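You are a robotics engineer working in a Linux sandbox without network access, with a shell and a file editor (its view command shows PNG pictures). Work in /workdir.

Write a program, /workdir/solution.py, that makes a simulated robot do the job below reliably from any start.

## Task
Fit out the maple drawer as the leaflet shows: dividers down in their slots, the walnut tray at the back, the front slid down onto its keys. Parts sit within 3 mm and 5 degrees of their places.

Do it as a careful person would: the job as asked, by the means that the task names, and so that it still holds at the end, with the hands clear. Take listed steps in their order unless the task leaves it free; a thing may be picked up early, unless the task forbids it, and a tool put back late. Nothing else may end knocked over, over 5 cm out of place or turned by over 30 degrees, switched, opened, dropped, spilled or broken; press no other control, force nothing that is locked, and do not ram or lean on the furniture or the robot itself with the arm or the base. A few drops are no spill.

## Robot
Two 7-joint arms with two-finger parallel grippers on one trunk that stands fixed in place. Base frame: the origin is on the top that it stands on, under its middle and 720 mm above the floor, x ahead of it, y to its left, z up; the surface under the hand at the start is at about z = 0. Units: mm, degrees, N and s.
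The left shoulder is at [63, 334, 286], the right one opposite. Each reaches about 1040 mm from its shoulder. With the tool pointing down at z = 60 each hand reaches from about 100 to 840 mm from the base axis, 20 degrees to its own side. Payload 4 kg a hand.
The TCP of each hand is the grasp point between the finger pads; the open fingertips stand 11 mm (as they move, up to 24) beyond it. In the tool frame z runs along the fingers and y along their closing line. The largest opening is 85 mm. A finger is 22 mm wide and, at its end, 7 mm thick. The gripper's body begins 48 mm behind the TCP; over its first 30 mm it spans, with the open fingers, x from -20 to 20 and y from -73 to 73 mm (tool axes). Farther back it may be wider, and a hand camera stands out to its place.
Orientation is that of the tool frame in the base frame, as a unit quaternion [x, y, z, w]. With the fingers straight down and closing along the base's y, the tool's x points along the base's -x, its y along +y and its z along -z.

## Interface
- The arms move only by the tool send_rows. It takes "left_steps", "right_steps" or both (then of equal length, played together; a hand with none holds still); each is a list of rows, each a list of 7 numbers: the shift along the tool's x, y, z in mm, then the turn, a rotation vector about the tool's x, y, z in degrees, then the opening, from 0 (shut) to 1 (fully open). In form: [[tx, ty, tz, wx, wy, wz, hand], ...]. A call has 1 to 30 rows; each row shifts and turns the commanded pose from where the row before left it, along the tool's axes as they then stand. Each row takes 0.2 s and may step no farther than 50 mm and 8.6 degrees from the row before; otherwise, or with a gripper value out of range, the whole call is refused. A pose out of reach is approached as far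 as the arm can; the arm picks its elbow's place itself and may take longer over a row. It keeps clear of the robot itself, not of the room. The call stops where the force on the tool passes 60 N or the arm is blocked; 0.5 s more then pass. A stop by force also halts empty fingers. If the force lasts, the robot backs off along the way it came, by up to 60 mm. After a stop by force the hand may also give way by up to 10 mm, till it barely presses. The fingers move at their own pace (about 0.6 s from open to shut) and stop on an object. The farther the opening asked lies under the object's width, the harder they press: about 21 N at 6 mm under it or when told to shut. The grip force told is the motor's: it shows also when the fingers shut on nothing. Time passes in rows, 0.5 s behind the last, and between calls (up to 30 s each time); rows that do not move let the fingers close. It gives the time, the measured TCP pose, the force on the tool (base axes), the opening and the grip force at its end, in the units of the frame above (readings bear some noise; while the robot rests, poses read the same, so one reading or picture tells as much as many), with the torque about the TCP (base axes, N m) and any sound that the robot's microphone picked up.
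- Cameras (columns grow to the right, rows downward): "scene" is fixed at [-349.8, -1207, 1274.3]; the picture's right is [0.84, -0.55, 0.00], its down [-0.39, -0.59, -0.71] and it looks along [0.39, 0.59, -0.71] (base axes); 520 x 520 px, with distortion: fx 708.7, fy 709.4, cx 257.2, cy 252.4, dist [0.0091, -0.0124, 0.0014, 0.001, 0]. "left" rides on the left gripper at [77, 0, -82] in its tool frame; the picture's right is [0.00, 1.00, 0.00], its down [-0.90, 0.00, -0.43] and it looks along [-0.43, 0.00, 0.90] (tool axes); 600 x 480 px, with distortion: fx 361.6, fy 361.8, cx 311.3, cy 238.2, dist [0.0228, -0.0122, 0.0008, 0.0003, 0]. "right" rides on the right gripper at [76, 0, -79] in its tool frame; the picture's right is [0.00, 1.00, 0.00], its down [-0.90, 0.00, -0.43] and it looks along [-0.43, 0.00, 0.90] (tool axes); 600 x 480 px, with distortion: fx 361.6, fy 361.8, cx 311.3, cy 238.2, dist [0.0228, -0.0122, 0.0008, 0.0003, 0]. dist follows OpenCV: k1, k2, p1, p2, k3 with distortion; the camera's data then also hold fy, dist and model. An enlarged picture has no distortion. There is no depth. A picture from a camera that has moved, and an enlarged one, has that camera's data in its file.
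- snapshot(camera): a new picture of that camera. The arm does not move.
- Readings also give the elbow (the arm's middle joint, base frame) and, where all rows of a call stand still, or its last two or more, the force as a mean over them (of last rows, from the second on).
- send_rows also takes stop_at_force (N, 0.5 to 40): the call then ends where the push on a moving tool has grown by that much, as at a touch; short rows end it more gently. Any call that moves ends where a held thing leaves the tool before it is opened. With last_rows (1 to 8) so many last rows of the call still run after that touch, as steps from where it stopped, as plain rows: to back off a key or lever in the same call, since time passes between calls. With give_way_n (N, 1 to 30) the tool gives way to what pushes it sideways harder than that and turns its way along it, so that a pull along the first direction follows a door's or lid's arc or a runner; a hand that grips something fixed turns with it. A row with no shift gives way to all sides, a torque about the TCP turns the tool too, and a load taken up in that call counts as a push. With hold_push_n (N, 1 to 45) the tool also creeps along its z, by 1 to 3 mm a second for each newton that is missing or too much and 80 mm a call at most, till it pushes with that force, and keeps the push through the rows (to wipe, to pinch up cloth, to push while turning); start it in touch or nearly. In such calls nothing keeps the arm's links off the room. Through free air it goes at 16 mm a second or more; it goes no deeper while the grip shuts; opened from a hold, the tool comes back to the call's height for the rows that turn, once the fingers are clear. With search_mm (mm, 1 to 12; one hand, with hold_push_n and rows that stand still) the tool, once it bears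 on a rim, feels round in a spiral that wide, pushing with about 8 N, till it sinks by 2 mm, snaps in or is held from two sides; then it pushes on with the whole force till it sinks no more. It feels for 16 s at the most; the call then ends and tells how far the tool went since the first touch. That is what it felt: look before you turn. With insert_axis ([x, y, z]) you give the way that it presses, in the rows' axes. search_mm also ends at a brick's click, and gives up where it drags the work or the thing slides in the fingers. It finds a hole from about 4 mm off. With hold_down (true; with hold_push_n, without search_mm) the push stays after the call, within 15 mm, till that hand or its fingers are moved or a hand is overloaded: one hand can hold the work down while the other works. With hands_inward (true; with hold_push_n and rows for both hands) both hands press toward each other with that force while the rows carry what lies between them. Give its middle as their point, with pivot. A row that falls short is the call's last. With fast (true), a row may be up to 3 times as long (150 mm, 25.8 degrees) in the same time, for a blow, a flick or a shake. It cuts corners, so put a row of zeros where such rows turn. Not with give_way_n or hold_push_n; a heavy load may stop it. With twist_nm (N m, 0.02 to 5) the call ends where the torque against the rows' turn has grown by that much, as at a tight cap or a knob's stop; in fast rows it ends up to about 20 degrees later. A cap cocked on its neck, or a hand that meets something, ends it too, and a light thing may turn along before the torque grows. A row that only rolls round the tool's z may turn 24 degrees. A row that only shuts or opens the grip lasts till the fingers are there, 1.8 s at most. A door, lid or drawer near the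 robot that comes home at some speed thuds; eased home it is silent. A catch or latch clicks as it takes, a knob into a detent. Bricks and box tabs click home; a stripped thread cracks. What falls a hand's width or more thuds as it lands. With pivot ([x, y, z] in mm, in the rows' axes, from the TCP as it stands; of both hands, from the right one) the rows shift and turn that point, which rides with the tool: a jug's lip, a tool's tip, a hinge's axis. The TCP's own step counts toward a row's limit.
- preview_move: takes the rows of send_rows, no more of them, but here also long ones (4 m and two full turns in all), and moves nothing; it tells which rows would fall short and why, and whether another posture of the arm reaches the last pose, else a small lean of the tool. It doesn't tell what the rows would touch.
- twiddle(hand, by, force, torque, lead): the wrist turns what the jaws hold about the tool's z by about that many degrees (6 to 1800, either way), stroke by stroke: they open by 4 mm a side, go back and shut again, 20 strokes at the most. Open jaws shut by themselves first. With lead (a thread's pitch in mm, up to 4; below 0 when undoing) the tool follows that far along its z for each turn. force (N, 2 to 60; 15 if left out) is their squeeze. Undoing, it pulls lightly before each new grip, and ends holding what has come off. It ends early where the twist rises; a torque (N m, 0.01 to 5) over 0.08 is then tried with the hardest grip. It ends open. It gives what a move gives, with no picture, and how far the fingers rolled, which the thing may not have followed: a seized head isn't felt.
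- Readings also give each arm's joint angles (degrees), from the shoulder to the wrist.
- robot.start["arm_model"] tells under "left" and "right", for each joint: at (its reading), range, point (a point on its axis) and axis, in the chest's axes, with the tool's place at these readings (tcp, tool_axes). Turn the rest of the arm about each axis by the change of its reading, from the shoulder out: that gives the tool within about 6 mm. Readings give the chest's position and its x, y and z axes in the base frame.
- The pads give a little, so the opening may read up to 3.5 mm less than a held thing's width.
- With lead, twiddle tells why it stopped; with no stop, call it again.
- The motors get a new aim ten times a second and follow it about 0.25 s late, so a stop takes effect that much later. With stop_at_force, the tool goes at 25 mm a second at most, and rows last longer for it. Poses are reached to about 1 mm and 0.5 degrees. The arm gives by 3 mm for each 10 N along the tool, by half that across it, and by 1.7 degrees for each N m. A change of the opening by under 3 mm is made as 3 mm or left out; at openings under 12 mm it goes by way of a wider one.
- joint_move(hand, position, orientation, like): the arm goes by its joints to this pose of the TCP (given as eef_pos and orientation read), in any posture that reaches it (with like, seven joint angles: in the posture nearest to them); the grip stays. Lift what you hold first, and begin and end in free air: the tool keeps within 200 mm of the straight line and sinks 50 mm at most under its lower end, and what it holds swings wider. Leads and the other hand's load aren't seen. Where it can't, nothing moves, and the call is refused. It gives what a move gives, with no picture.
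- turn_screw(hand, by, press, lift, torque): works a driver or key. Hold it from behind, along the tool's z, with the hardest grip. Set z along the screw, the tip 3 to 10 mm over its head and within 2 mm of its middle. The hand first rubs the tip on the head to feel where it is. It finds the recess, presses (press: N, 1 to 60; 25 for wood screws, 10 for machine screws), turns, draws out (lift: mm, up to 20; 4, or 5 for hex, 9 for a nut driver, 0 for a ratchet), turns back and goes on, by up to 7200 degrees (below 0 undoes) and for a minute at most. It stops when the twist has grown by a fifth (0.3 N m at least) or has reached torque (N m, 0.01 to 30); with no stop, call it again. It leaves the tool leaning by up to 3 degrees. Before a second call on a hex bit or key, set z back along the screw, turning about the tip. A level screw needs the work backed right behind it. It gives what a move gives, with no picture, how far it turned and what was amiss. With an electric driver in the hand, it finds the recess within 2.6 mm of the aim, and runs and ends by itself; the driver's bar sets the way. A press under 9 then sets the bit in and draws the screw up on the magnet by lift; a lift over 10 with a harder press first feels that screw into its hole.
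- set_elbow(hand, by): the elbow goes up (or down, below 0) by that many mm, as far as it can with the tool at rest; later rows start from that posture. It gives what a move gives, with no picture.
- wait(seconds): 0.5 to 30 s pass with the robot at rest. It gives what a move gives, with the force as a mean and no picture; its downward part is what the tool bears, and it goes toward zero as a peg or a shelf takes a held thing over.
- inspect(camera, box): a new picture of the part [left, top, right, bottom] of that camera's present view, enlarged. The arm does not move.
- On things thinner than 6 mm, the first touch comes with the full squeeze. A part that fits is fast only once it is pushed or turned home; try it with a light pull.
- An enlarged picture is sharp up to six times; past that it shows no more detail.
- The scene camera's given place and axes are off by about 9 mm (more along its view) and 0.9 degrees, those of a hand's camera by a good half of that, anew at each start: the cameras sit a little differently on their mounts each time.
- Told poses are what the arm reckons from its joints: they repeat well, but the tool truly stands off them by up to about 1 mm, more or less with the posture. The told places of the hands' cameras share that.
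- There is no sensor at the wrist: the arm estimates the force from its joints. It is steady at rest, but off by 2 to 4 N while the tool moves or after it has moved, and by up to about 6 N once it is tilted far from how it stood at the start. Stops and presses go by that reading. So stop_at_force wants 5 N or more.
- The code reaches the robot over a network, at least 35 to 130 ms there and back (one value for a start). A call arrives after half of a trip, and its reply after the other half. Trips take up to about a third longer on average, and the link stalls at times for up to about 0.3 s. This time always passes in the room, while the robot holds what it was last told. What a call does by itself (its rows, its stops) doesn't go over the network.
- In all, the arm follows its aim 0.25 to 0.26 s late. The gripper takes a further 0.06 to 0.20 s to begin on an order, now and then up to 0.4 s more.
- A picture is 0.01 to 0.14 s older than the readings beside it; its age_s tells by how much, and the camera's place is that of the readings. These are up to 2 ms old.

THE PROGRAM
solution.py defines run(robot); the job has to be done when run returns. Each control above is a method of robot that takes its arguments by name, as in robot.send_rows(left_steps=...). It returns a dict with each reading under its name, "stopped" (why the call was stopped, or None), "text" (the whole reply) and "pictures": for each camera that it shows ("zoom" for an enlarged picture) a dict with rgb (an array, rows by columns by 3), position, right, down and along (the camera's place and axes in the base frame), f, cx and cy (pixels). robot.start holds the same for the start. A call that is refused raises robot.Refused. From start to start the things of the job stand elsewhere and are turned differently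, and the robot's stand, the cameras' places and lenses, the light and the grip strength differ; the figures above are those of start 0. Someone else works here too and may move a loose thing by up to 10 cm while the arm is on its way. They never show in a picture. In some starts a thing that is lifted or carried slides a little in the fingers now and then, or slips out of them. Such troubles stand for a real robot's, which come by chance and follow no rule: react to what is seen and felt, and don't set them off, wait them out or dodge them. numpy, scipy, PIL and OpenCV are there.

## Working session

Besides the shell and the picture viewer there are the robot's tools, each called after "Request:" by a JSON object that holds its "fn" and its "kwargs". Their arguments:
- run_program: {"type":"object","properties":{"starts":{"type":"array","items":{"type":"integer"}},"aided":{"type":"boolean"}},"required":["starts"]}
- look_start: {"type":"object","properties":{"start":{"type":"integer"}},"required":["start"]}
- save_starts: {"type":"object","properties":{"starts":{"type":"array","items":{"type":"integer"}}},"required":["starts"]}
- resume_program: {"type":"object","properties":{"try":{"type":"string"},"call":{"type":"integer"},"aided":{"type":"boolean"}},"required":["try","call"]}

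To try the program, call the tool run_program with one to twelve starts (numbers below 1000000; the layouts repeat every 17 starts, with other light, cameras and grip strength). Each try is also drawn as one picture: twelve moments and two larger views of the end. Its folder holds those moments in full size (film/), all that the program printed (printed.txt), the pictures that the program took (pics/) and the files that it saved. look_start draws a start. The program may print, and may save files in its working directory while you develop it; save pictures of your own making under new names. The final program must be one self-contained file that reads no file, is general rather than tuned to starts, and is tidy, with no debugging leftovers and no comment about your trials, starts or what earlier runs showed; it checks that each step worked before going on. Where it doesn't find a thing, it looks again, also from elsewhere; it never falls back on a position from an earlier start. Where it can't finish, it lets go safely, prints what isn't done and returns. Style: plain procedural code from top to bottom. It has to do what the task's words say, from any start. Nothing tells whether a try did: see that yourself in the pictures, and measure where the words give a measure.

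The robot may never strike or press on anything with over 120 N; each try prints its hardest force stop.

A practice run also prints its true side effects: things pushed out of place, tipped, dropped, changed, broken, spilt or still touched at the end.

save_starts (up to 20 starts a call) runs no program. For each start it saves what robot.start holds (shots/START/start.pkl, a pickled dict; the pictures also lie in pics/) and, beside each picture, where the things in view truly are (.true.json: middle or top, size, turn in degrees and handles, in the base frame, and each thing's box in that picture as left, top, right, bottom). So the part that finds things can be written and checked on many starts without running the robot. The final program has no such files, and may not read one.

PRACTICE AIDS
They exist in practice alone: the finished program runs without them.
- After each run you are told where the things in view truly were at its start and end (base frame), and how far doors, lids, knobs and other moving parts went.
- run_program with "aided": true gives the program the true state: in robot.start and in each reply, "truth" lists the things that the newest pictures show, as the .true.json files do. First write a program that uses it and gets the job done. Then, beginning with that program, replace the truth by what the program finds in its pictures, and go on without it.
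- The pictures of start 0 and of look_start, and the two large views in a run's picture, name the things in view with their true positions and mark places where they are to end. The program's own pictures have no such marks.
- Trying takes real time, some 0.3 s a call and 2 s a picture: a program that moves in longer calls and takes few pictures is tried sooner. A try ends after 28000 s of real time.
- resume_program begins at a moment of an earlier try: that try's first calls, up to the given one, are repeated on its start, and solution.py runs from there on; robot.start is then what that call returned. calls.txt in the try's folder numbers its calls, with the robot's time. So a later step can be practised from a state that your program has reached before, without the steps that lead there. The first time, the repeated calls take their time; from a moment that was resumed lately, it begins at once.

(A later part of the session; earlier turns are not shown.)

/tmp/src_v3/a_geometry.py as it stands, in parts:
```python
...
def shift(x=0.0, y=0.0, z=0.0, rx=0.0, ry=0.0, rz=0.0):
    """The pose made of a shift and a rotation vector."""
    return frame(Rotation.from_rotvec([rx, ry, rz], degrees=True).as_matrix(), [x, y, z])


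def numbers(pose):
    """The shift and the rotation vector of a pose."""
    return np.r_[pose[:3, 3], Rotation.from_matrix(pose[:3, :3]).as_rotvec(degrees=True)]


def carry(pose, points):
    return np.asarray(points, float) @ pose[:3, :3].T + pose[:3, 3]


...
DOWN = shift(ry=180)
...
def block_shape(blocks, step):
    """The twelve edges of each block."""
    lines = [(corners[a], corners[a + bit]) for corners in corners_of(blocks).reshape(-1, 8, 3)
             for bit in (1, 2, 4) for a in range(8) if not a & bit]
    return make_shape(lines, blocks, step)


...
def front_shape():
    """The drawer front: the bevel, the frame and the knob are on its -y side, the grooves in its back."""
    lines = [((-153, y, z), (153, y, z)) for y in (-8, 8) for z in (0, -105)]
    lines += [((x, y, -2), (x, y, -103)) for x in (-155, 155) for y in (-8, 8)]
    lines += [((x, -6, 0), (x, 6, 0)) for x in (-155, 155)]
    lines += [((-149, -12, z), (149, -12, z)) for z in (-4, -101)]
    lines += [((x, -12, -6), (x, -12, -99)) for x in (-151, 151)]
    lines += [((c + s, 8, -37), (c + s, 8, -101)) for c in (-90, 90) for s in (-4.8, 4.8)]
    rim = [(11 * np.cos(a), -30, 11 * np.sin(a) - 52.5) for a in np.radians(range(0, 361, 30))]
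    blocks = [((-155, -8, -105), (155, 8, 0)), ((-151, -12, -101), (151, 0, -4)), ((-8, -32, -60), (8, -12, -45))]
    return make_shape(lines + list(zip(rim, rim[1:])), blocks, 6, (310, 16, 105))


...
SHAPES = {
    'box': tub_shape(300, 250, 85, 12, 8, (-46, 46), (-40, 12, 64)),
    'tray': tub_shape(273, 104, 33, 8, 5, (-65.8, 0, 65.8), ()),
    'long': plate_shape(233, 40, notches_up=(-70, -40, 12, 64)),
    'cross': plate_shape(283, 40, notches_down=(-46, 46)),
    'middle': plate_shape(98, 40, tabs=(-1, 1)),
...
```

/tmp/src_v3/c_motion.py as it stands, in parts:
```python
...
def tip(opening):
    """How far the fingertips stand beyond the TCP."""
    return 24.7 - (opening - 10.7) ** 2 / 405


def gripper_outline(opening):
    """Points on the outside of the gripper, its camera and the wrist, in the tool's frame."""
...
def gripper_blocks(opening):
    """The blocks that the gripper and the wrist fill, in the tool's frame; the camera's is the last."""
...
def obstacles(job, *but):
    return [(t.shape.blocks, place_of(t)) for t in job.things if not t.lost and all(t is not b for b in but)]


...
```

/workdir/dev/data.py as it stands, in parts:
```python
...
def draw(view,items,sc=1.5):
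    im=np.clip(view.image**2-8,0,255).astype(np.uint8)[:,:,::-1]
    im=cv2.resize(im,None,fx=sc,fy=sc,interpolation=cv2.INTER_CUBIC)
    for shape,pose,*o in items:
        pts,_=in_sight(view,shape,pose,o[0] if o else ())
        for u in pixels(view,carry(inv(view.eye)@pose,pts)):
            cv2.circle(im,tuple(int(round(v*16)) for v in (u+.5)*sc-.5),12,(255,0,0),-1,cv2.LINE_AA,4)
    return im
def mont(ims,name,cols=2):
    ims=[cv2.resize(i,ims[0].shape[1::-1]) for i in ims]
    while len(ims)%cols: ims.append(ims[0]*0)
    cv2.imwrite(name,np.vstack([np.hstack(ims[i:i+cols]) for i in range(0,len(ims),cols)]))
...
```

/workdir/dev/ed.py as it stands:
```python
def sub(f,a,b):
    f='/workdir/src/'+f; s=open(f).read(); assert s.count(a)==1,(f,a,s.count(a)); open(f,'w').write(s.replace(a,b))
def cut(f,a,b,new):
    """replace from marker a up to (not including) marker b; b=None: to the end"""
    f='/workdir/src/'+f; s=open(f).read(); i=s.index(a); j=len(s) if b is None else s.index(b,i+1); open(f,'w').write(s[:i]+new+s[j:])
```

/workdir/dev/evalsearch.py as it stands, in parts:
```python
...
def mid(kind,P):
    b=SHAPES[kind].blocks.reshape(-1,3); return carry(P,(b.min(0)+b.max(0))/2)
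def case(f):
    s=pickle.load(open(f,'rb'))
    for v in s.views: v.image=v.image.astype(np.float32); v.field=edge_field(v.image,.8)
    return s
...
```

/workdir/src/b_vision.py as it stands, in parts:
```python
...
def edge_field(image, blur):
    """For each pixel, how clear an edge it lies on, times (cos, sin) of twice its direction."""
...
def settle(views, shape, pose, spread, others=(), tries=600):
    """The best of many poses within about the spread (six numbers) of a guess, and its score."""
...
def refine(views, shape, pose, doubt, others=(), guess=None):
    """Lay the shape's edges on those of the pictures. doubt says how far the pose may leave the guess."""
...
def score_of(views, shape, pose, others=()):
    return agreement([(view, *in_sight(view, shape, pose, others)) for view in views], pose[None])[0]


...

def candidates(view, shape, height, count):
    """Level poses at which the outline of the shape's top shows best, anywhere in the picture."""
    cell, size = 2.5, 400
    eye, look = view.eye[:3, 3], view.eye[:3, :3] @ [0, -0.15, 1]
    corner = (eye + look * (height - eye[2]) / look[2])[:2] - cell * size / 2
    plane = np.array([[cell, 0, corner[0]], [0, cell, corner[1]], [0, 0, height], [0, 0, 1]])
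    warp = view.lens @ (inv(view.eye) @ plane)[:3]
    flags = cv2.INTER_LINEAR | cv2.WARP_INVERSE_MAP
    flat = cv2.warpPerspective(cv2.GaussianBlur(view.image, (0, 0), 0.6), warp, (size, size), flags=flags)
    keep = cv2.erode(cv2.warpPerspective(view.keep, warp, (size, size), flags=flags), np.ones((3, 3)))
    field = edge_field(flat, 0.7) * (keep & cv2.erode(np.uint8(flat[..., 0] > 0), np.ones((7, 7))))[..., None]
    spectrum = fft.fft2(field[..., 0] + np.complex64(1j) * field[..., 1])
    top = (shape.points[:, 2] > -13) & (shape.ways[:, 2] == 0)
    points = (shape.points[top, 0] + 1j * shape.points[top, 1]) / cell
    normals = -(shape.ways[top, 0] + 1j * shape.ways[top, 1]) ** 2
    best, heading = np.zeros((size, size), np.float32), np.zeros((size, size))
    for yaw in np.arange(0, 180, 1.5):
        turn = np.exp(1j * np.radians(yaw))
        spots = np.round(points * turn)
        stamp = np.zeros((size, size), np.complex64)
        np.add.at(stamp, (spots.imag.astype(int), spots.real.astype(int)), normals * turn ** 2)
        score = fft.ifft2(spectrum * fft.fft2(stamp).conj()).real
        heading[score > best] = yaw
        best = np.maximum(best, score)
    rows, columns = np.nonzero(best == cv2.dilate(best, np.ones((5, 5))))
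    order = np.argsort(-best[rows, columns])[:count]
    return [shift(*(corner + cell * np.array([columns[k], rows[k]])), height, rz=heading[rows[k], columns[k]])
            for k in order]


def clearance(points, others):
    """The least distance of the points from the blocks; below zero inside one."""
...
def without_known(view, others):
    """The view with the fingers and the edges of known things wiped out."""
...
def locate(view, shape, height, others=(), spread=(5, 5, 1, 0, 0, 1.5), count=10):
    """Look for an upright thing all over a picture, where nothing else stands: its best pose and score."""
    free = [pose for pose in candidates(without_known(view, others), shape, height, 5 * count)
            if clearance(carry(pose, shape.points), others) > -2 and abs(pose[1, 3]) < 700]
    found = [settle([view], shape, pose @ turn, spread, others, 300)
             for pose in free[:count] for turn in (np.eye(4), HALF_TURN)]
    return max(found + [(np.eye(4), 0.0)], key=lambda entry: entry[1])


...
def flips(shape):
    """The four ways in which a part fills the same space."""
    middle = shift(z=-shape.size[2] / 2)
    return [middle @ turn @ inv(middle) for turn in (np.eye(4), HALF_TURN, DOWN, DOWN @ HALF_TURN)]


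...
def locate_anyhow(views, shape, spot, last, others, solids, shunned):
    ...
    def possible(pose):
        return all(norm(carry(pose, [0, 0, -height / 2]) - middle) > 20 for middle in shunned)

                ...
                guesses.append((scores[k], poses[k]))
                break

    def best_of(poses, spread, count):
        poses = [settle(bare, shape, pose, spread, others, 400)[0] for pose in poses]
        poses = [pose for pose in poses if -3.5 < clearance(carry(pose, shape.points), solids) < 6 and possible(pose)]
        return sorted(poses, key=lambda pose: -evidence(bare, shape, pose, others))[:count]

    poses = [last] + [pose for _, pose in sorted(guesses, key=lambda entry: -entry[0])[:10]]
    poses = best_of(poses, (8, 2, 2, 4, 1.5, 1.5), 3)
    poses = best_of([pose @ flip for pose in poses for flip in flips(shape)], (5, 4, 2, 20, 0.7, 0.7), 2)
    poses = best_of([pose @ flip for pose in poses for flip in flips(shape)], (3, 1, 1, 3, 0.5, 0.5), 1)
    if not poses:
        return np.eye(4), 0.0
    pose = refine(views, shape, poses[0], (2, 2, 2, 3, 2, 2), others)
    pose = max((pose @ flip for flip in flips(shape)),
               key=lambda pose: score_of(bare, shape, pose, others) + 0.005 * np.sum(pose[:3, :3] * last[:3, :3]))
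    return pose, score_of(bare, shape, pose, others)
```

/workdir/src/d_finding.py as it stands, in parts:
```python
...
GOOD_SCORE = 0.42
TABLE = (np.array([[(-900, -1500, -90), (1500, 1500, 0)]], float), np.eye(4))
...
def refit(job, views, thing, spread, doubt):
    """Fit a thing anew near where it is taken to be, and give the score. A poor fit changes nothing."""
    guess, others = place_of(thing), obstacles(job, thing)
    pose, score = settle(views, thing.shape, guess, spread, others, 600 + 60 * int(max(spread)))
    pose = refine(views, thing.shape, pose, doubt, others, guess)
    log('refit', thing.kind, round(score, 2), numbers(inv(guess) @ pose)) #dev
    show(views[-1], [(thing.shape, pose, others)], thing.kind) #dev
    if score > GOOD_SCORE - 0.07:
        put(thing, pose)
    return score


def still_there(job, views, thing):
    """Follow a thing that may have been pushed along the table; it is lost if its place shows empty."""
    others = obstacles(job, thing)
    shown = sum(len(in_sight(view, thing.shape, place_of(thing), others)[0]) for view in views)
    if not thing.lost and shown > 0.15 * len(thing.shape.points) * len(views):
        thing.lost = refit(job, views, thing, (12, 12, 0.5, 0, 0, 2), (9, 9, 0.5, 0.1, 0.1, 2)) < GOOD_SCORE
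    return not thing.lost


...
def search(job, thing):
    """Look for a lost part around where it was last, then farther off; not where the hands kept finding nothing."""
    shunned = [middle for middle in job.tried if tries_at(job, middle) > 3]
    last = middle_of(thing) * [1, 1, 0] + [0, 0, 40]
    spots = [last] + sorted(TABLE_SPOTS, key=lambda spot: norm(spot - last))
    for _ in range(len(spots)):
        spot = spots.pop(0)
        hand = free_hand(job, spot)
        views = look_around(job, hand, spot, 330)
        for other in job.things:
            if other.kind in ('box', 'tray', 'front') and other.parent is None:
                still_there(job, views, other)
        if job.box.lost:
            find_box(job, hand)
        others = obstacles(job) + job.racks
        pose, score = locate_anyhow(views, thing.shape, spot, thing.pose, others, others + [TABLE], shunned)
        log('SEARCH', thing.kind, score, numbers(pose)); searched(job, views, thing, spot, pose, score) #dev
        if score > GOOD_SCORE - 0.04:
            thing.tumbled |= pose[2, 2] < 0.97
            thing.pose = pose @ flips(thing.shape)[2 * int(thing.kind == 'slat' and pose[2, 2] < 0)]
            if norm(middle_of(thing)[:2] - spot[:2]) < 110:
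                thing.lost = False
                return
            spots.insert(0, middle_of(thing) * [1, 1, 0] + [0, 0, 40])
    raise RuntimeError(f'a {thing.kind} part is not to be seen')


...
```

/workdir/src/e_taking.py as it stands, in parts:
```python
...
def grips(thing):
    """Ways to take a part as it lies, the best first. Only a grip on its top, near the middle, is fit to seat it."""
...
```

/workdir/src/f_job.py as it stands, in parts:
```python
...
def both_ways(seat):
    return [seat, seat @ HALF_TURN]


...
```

```bash
cd /workdir; cat > /tmp/e7.py <<'P'
exec(open('dev/ed.py').read())
cut('b_vision.py','def candidates(','    top = (shape.points','''def candidates(views, shape, height, count):
    """Level poses at which the outline of the shape's top shows best, anywhere in the pictures."""
    cell, size = 2.5, 400
    eye, look = views[0].eye[:3, 3], views[0].eye[:3, :3] @ [0, -0.15, 1]
    corner = (eye + look * (height - eye[2]) / look[2])[:2] - cell * size / 2
    plane = np.array([[cell, 0, corner[0]], [0, cell, corner[1]], [0, 0, height], [0, 0, 1]])
    flags, field = cv2.INTER_LINEAR | cv2.WARP_INVERSE_MAP, 0
    for view in views:
        warp = view.lens @ (inv(view.eye) @ plane)[:3]
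        flat = cv2.warpPerspective(cv2.GaussianBlur(view.image, (0, 0), 0.6), warp, (size, size), flags=flags)
        keep = cv2.erode(cv2.warpPerspective(view.keep, warp, (size, size), flags=flags), np.ones((3, 3)))
        field += edge_field(flat, 0.7) * (keep & cv2.erode(np.uint8(flat[..., 0] > 0), np.ones((7, 7))))[..., None]
    spectrum = fft.fft2(field[..., 0] + np.complex64(1j) * field[..., 1])
''')
sub('b_vision.py','candidates(without_known(view, others), shape','candidates([without_known(view, others)], shape')
sub('b_vision.py','''    poses = [last] + [pose for _, pose in sorted(guesses, key=lambda entry: -entry[0])[:10]]
''','''    face = block_shape([((-length / 2, -height / 2, -20), (length / 2, height / 2, 0))], 4)
    flat = [pose @ shift(0, -height / 2, -width / 2, rx=90) for pose in candidates(bare, face, width, 30)]
    poses = [pose for pose in flat if clearance(carry(pose, hull.points), solids) > -3 and possible(pose)][:4]
    poses += [last] + [pose for _, pose in sorted(guesses, key=lambda entry: -entry[0])[:10]]
''')
P
python3 /tmp/e7.py; OMP_NUM_THREADS=1 python3 dev/evalsearch.py '021_start[27]_*';  OMP_NUM_THREADS=1 python3 dev/evalsearch.py '021_start13_09'; cat > /tmp/t35.py <<'P'
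exec(open('/workdir/dev/evalsearch.py').read().split("if __name__")[0])
ims=[]
for f in ('16','18'):
    s=case(f'/tmp/S/021_start13_{f}.pkl'); o=obstacles(s.job); print(s.truth[0],numbers(s.pose),s.score)
    ims+=[draw(v,[(SHAPES['front'],s.pose,o)],1) for v in s.views[:3]]
mont(ims,'/tmp/m.jpg',3)
P
python3 /tmp/t35.py;  sed -n '/===== front/,$p' runs/021_start13/log.txt | grep -E "grip|DROP|SEARCH|LIES|closed|hold|refit front" | cut -c1-150
```

```text
021_start2_04 slat true [298.0, -235.0, 3.0] 90 off 324 found [382. -53.  64.] 147 score 0.35 WRONG 8s
021_start7_03 slat true [422.0, -320.0, 3.0] 90 off 110 found [ 422. -319.    2.] 83 score 0.42 OK 8s
021_start7_05 slat true [455.0, -269.0, 3.0] 90 off 52 found [ 455. -269.    4.] 100 score 0.40 OK 8s
8 of 9 scores [0.4  0.41 0.53 0.67]
021_start13_09 slat true [394.0, -234.0, 3.0] 90 off 126 found [ 393. -233.    4.] 99 score 0.43 OK 8s
1 of 1 scores [0.43 0.43 0.43 0.43]
{'name': 'sage drawer front', 'centre': [339.0, 350.0, 35.0], 'size': [310.0, 40.0, 105.0], 'yaw': 85.0, 'tilt': 80, 'foot_top_z': [6.0, 64.0]} [284.58 362.75  12.51 -83.62 -77.67  56.82] 0.4010439414482612
{'name': 'sage drawer front', 'centre': [338.0, 350.0, 35.0], 'size': [310.0, 40.0, 105.0], 'yaw': 86.0, 'tilt': 80, 'foot_top_z': [6.0, 64.0]} [286.06 353.86  33.32 -63.33 -58.69  70.02] 0.5289726128883233
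[633] grip front left fit -30/-29 w 22 [ -0.  -3.  30.  -0.  -0. 180.] room 4.5 turn 142
[639] refit front 0.65 [-0.16 -0.11 -0.09 -0.02  0.   -0.01]
[642] closed 22.3 21.3 [-0.14 -0.16  0.36  0.1  -0.02 -0.18] [1.2, 2.4, 2.1]
[644] DROPPED front [400.01 316.12 202.07]
[654] SEARCH front 0.4 [284.58 362.75  12.51 -83.62 -77.67  56.82]
[654] LIES [339.0, 350.0, 35.0] 85.0 tilt 80 found [331. 358.  39.] tilt 107 WRONG
[654] grip front left UNFIT 53/53 w 22 [ -0. -18.  52. -80. -80. -62.] room 3.8 turn 9
[656] refit front 0.27 [-2.14 -1.87  1.    0.01  0.15 -0.46]
[664] SEARCH front 0.47 [286.05 354.59  12.36 -74.18 -68.36  64.05]
[664] LIES [339.0, 350.0, 35.0] 85.0 tilt 80 found [337. 350.  28.] tilt 94 WRONG
[664] grip front left UNFIT 50/51 w 22 [ -0. -18.  52.  -0. 127. 127.] room 5.7 turn 80
[666] refit front 0.46 [-0.54  0.09  0.44  0.03 -0.01 -0.  ]
[678] SEARCH front 0.53 [286.06 353.86  33.32 -63.33 -58.69  70.02]
[678] LIES [338.0, 350.0, 35.0] 86.0 tilt 80 found [340. 350.  36.] tilt 80 OK
[678] grip front left UNFIT 52/52 w 22 [ -0. -18.  52.  -0. 127. 127.] room 6.7 turn 85
[680] refit front 0.56 [ 2.11  0.35  0.25  0.05  0.03 -0.03]
[683] closed 23.5 21.9 [0.32 0.12 0.08 0.16 0.03 0.04] [0.1, 1.8, 1.7]
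[684] hold out -11.88 [360.79 -30.97 261.38  -8.42 -53.65 156.4 ]
[687] refit front 0.51 [ 1.34  2.08 -3.13 14.76  0.58 -0.4 ]
[687] grip front right fit -11/-4 w 22 [40. -3. 30.  0. -0.  0.] room 4.5 turn 33
[689] refit front 0.54 [ 0.09 -1.68  0.11 -0.    0.   -0.23]
[692] closed 30.7 21.2 [ 0.19 -0.61 -1.74  0.5   0.04  0.06] [-1.0, 0.5, 4.4]
[696] hold out -11.98 [ 386.35  -34.48  256.05  -13.37   61.66 -142.56]
[702] refit front 0.53 [ 0.57 -0.87 -0.29  6.78 -2.52  0.17]
[702] grip front right fit -7/-0 w 22 [40. -3. 30.  0. -0.  0.] room 4.5 turn 27
[704] refit front 0.38 [-0.14  1.9   0.   -0.02  0.    0.7 ]
[707] closed 0.0 16.3 [-0.95 -0.9  -0.02 -0.09 -0.17 -0.16] [1.9, 0.0, -0.5]
[711] DROPPED front [358.11  22.53 269.76]
```

View /tmp/m.jpg

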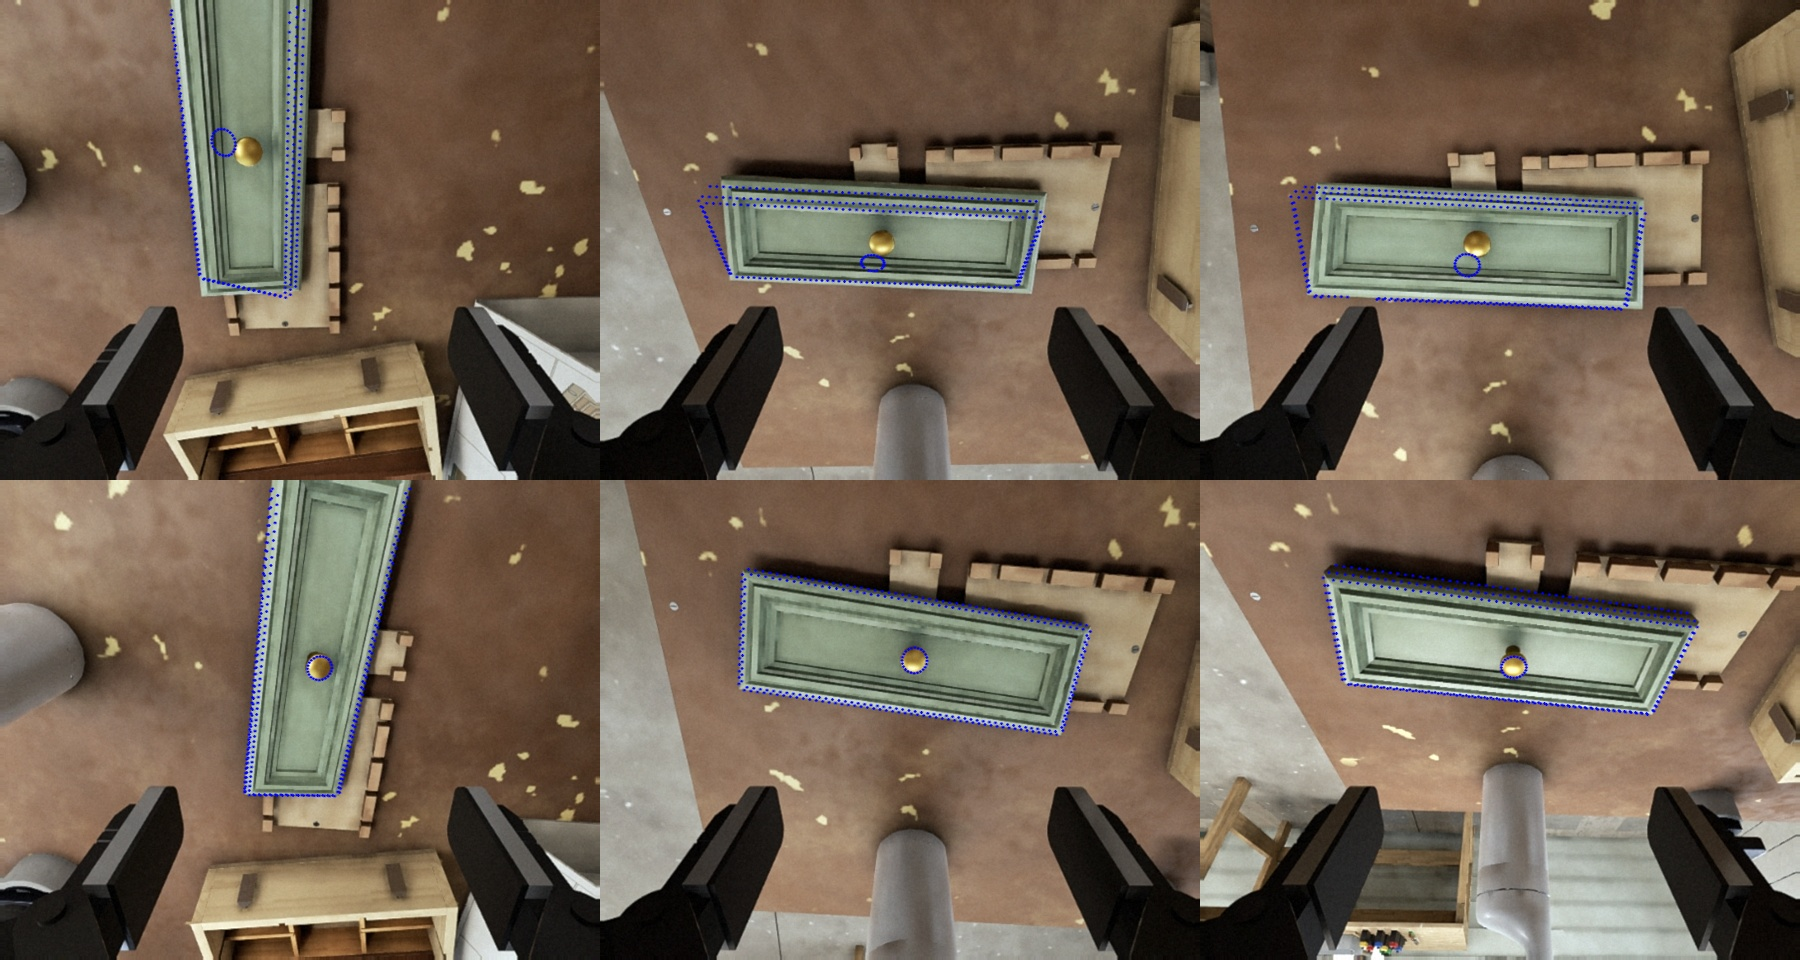

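```bash
cd /workdir; cat > /tmp/t36.py <<'P'
exec(open('/workdir/dev/evalsearch.py').read().split("if __name__")[0])
s=case('/tmp/S/021_start13_18.pkl'); P=refine(s.views,SHAPES['front'],s.pose,(2,2,2,3,2,2),obstacles(s.job)); ims=[]
for v in s.views:
    k=6; plane=np.array([[1/k,0,-160],[0,0,-13],[0,-1/k,5],[0,0,1]])
    im=cv2.warpPerspective(np.clip(v.image**2-8,0,255),v.lens@(inv(v.eye)@P@plane)[:3],(130*k,115*k),flags=cv2.INTER_CUBIC|cv2.WARP_INVERSE_MAP).clip(0,255).astype(np.uint8)[:,:,::-1].copy()
    for m in range(0,41,5):
        cv2.line(im,((5+m)*k,330),((5+m)*k,350+10*(m%10==0)),(0,0,255)); cv2.line(im,(600,(5+m)*k),(620+10*(m%10==0),(5+m)*k),(0,0,255)); cv2.line(im,(600,(110-m)*k),(620+10*(m%10==0),(110-m)*k),(0,0,255))
    cv2.putText(im,str((inv(P)@v.eye)[:3,3].round()),(300,400),0,.8,(0,0,255),2); ims.append(im)
mont(ims,'/tmp/m.jpg',2)
P
python3 /tmp/t36.py
```

```text
(no output)
```

View /tmp/m.jpg

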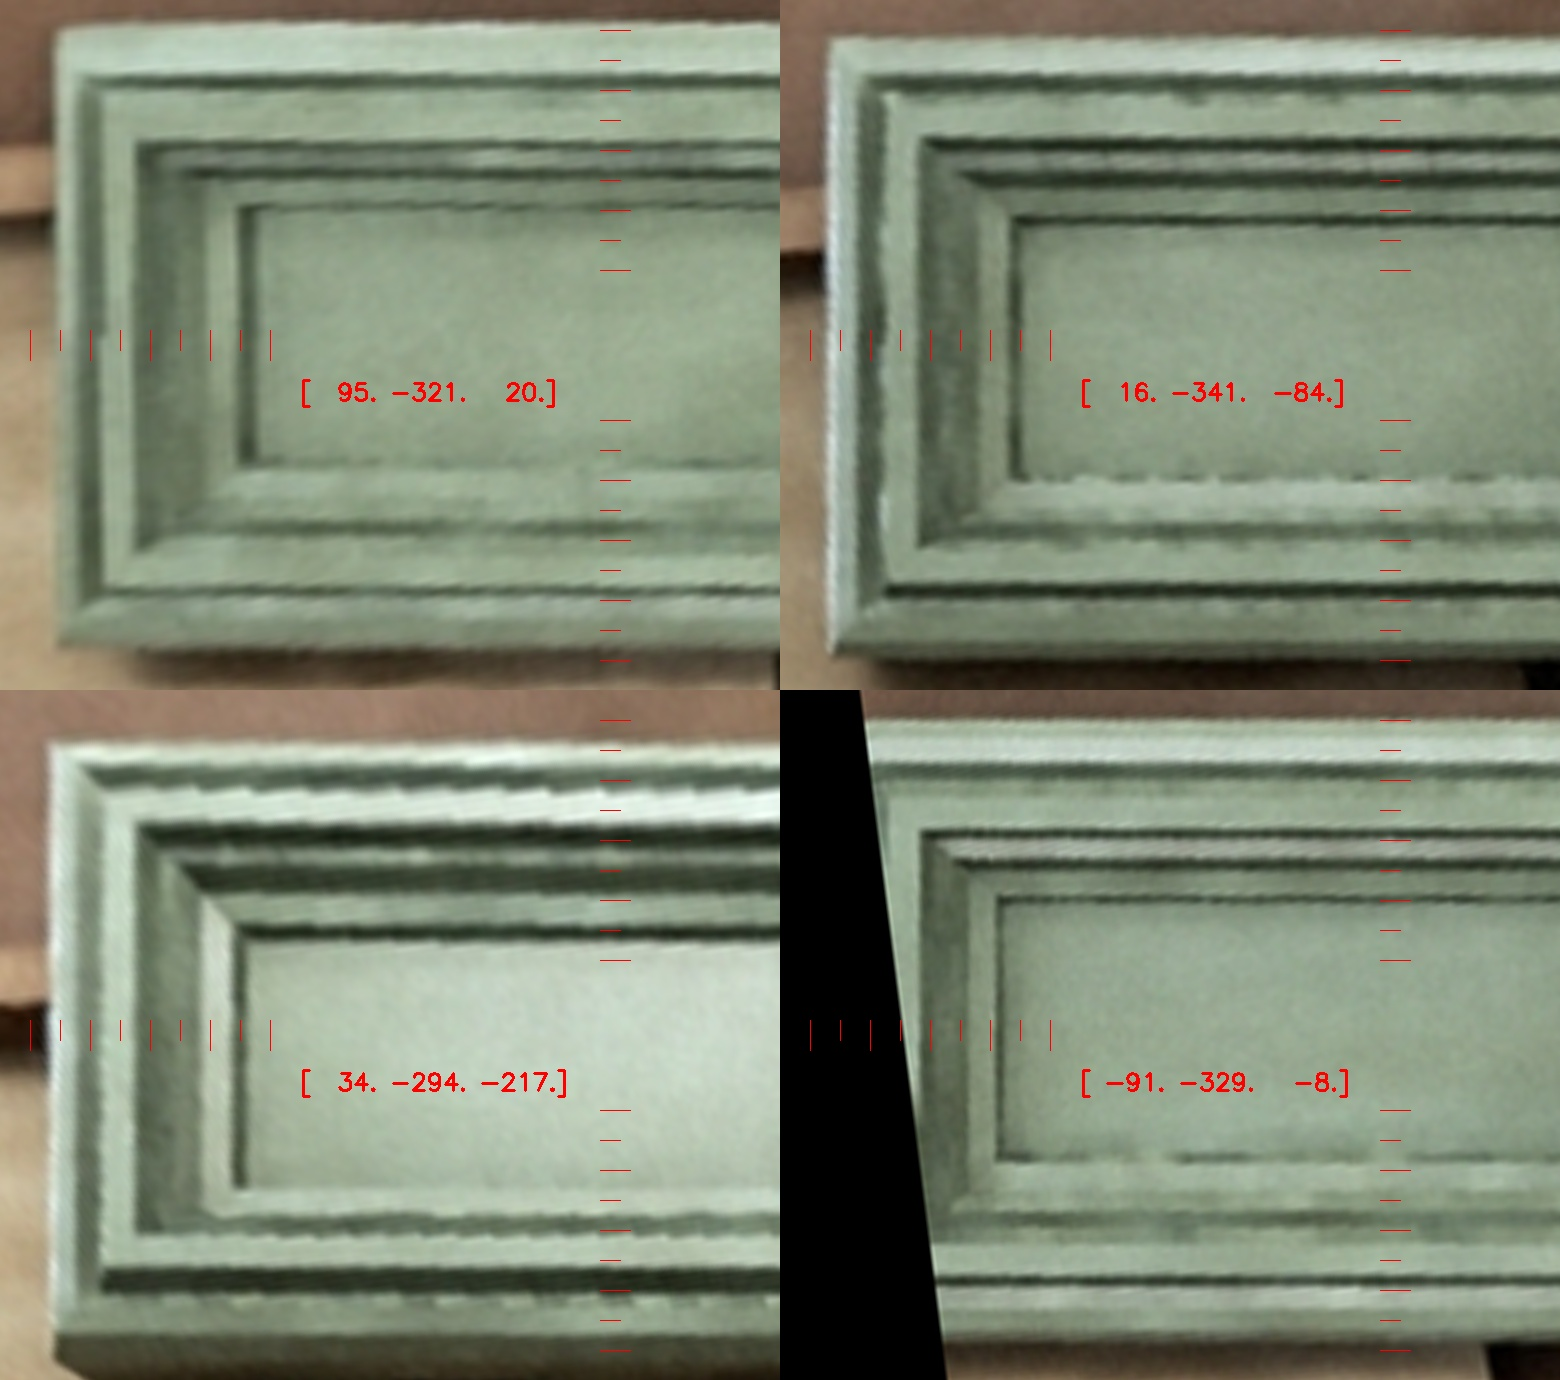

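```bash
cd /workdir; cat > /tmp/e8.py <<'P'
exec(open('dev/ed.py').read())
sub('a_geometry.py','''    lines += [((-149, -12, z), (149, -12, z)) for z in (-4, -101)]
    lines += [((x, -12, -6), (x, -12, -99)) for x in (-151, 151)]
''','''    for inset, y in ((4, -12), (11.3, -14), (17.8, -14)):
        lines += [((inset - 153, y, z), (153 - inset, y, z)) for z in (-inset, inset - 105)]
        lines += [((x, y, -2 - inset), (x, y, inset - 103)) for x in (inset - 155, 155 - inset)]
''')
sub('b_vision.py','''    return pose, score_of(bare, shape, pose, others)
''','''    return pose, score_of(bare, shape, pose, others)


def at_rest(shape, pose):
    """A board that shows nearly flat on the table lies quite flat on it."""
    if carry(pose, shape.points)[:, 2].max() > 11:
        return pose
    middle = carry(pose, [0, 0, -shape.size[2] / 2])
    flat = shift(*middle[:2], 3, rz=np.degrees(np.arctan2(pose[1, 0], pose[0, 0]))) @ shift(rx=90 * np.sign(pose[2, 1]))
    return flat @ shift(z=shape.size[2] / 2)
''')
sub('d_finding.py','''            thing.pose = pose @ flips(thing.shape)[2 * int(thing.kind == 'slat' and pose[2, 2] < 0)]
''','''            righted = pose @ flips(thing.shape)[2 * int(thing.kind in ('slat', 'tray') and pose[2, 2] < 0)]
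            thing.pose = at_rest(thing.shape, righted)
''')
# the box may be covered by the lost part
sub('d_finding.py','def still_there(job, views, thing):','def still_there(job, views, thing):')
sub('d_finding.py','''        thing.lost = refit(job, views, thing, (12, 12, 0.5, 0, 0, 2), (9, 9, 0.5, 0.1, 0.1, 2)) < GOOD_SCORE
    return not thing.lost
''','''        thing.lost = refit(job, views, thing, (12, 12, 0.5, 0, 0, 2), (9, 9, 0.5, 0.1, 0.1, 2)) < score_needed(job, thing)
    return not thing.lost
''')
sub('d_finding.py','''def still_there(job''','''def score_needed(job, thing):
    """A large part that is lost may lie on the box and hide much of it."""
    covered = thing is job.box and any(t.lost and t.kind in ('tray', 'front') for t in job.things)
    return GOOD_SCORE - 0.15 * covered


def still_there(job''')
sub('d_finding.py','''        if score > GOOD_SCORE - 0.07:
            job.box.pose, job.box.lost''','''        if score > score_needed(job, job.box) - 0.07:
            job.box.pose, job.box.lost''')
P
python3 /tmp/e8.py; cat > /tmp/t37.py <<'P'
exec(open('/workdir/dev/evalsearch.py').read().split("if __name__")[0])
s=case('/tmp/S/021_start13_18.pkl'); P=refine(s.views,SHAPES['front'],s.pose,(2,2,2,3,2,2),obstacles(s.job)); print(mid('front',P),score_of(s.views,SHAPES['front'],P,obstacles(s.job)))
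for f in ('16','18'):
    s=case(f'/tmp/S/021_start13_{f}.pkl'); o=obstacles(s.job)+s.job.racks
    Q,sc=settle(s.views,SHAPES['front'],P,(2,2,2,2,1,1),o); print(sc,clearance(carry(Q,SHAPES['front'].points),o+[TABLE]))
P
python3 /tmp/t37.py; ls /tmp/S | tr '\n' ' ' | head -c 0; OMP_NUM_THREADS=1 python3 dev/evalsearch.py '021_start13_1[678]'
```

```text
[339.73 349.59  35.55] 0.5442013563079613
0.5510210230730582 -1.435925111355047
0.5430247532336461 0.23426099572487757
021_start13_16 front true [339.0, 350.0, 35.0] 80 off 67 found [348. 350.  35.] 80 score 0.46 WRONG 14s
1 of 2 scores [0.51 0.51 0.51 0.51]
```

```bash
cd /workdir; sed -n '/^\[376\] LIES/,/^\[382\]/p' runs/021_start7/log.txt | cut -c1-150;  grep -E "nudged" runs/021_start{7,2,12}/log.txt | cut -c1-120 | head -12; cat > /tmp/t38.py <<'P'
exec(open('/workdir/dev/evalsearch.py').read().split("if __name__")[0])
s=case('/tmp/S/021_start2_02.pkl'); job=s.job; th=next(t for t in job.things if t.lost); th.lost=False
left,right=job.hands; tray=next(t for t in job.things if t.kind=='tray'); seats=both_ways(shift(0,rz=90))
th.pose=shift(300,-280,3,rx=90)@shift(z=14)
opts=[o for o in grips(th) if o.width==28 and abs(carry(o.grip,[0,0,tip(28)])[1])<3]
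seen=set()
for o in opts:
    n=numbers(DOWN@o.grip@shift(z=tip(28))); x=round(carry(o.grip,[0,0,tip(28)])[0])
    lean=round(np.degrees(np.arcsin(-o.grip[0,2]))); cam=int(np.sign(o.grip[0,0]))
    if x not in(24,32) or lean%10 or (x,lean,cam) in seen: continue
    seen.add((x,lean,cam))
    giver=[(gripper_blocks(28)+[[-2],[2]],o.grip)]; out=gripper_outline(15)
    best=[(l,off,t) for l in (0,10,20,25) for off in (0,-8,-16,-23) for t in (0,180) if clearance(carry(shift(off)@shift(ry=-l)@DOWN@shift(rz=t)@shift(z=16-tip(6)),out),giver)>2.5]
    print(x,'lean out',lean,'camera out',cam,best[:3])
P
python3 /tmp/t38.py | sort
```

```text
[376] LIES [406.0, -290.0, 3.0] -88.0 tilt 90 found [ 407. -288.   -1.] tilt 91 WRONG
[376] hold: nudge [ 0. 10.  0.] [ -0.07   3.   -13.93] 57.81
[377] travel right [ 407. -288.  137.] 180 True [11.4, 19.3, 6.3, 119.2, -3.0, 41.8, -3.3]
[379] STOP stopped in row 9 (right hand): the force on the tool changed by as much as  []
[380] nudged [-0.69 -8.46  3.03 -0.22  0.11  0.19] [-0.4, -3.8, 5.4]
[382] travel right [ 409. -307.  275.] 97 True [21.5, 8.1, 21.0, 104.6, -3.2, 68.0, -82.5]
runs/021_start7/log.txt:[365] nudged [-17.94 -33.28  -1.04  -0.13   0.1    0.05] [1.9, -3.9, 8.2]
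runs/021_start7/log.txt:[380] nudged [-0.69 -8.46  3.03 -0.22  0.11  0.19] [-0.4, -3.8, 5.4]
runs/021_start2/log.txt:[370] nudged [-17.56  -4.03  10.81   0.43  -0.26   0.1 ] [5.3, 3.8, 4.0]
runs/021_start2/log.txt:[399] nudged [ -5.87 -27.35   9.62  -0.34  -0.28   0.02] [2.3, 3.6, 6.4]
runs/021_start2/log.txt:[446] nudged [17.26  5.41  9.03  0.09 -0.02 -0.07] [4.4, 1.7, 4.5]
runs/021_start2/log.txt:[464] nudged [15.27  4.71  9.96  0.39 -0.44 -0.18] [3.9, 1.3, 6.9]
runs/021_start2/log.txt:[482] nudged [14.97  4.3   9.87  0.6  -0.36 -0.42] [4.3, 2.3, 6.5]
runs/021_start2/log.txt:[559] nudged [25.83 -5.88  6.37  0.2  -0.58 -0.05] [2.4, 3.5, 7.3]
runs/021_start2/log.txt:[577] nudged [26.96 -6.26  6.74  0.16 -0.49 -0.14] [3.1, 0.9, 4.3]
runs/021_start2/log.txt:[595] nudged [23.9  -5.73  8.11  0.17 -0.61  0.08] [3.6, 5.4, 8.7]
runs/021_start2/log.txt:[613] nudged [26.18 -6.91  7.75  0.32 -0.1  -0.03] [4.8, 2.0, 6.8]
runs/021_start2/log.txt:[631] nudged [14.8   5.43  6.68  0.33 -0.67  0.44] [3.8, 1.0, 6.8]
24 lean out -10 camera out -1 [(10, -16, 0), (10, -16, 180), (10, -23, 0)]
24 lean out -10 camera out 1 [(10, -16, 0), (10, -16, 180), (10, -23, 0)]
24 lean out -20 camera out -1 [(20, -23, 0), (20, -23, 180), (25, -16, 0)]
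24 lean out -20 camera out 1 [(20, -23, 0), (20, -23, 180), (25, -16, 0)]
24 lean out 0 camera out -1 [(0, -16, 0), (0, -16, 180), (0, -23, 0)]
24 lean out 0 camera out 1 [(0, -16, 0), (0, -16, 180), (0, -23, 0)]
24 lean out 10 camera out -1 [(0, -8, 0), (0, -8, 180), (0, -16, 0)]
24 lean out 10 camera out 1 [(0, -8, 0), (0, -8, 180), (0, -16, 0)]
24 lean out 20 camera out -1 [(0, 0, 0), (0, 0, 180), (0, -8, 0)]
24 lean out 20 camera out 1 [(0, 0, 0), (0, 0, 180), (0, -8, 0)]
32 lean out -10 camera out -1 [(0, -23, 0), (0, -23, 180), (10, -8, 0)]
32 lean out -10 camera out 1 [(0, -23, 0), (0, -23, 180), (10, -8, 0)]
32 lean out -20 camera out -1 [(10, -23, 0), (10, -23, 180), (20, -16, 0)]
32 lean out -20 camera out 1 [(10, -23, 0), (10, -23, 180), (20, -16, 0)]
32 lean out 0 camera out -1 [(0, -8, 0), (0, -8, 180), (0, -16, 0)]
32 lean out 0 camera out 1 [(0, -8, 0), (0, -8, 180), (0, -16, 0)]
32 lean out 10 camera out -1 [(0, 0, 0), (0, 0, 180), (0, -8, 0)]
32 lean out 10 camera out 1 [(0, 0, 0), (0, 0, 180), (0, -8, 0)]
32 lean out 20 camera out -1 [(0, 0, 0), (0, 0, 180), (0, -8, 0)]
32 lean out 20 camera out 1 [(0, 0, 0), (0, 0, 180), (0, -8, 0)]
```

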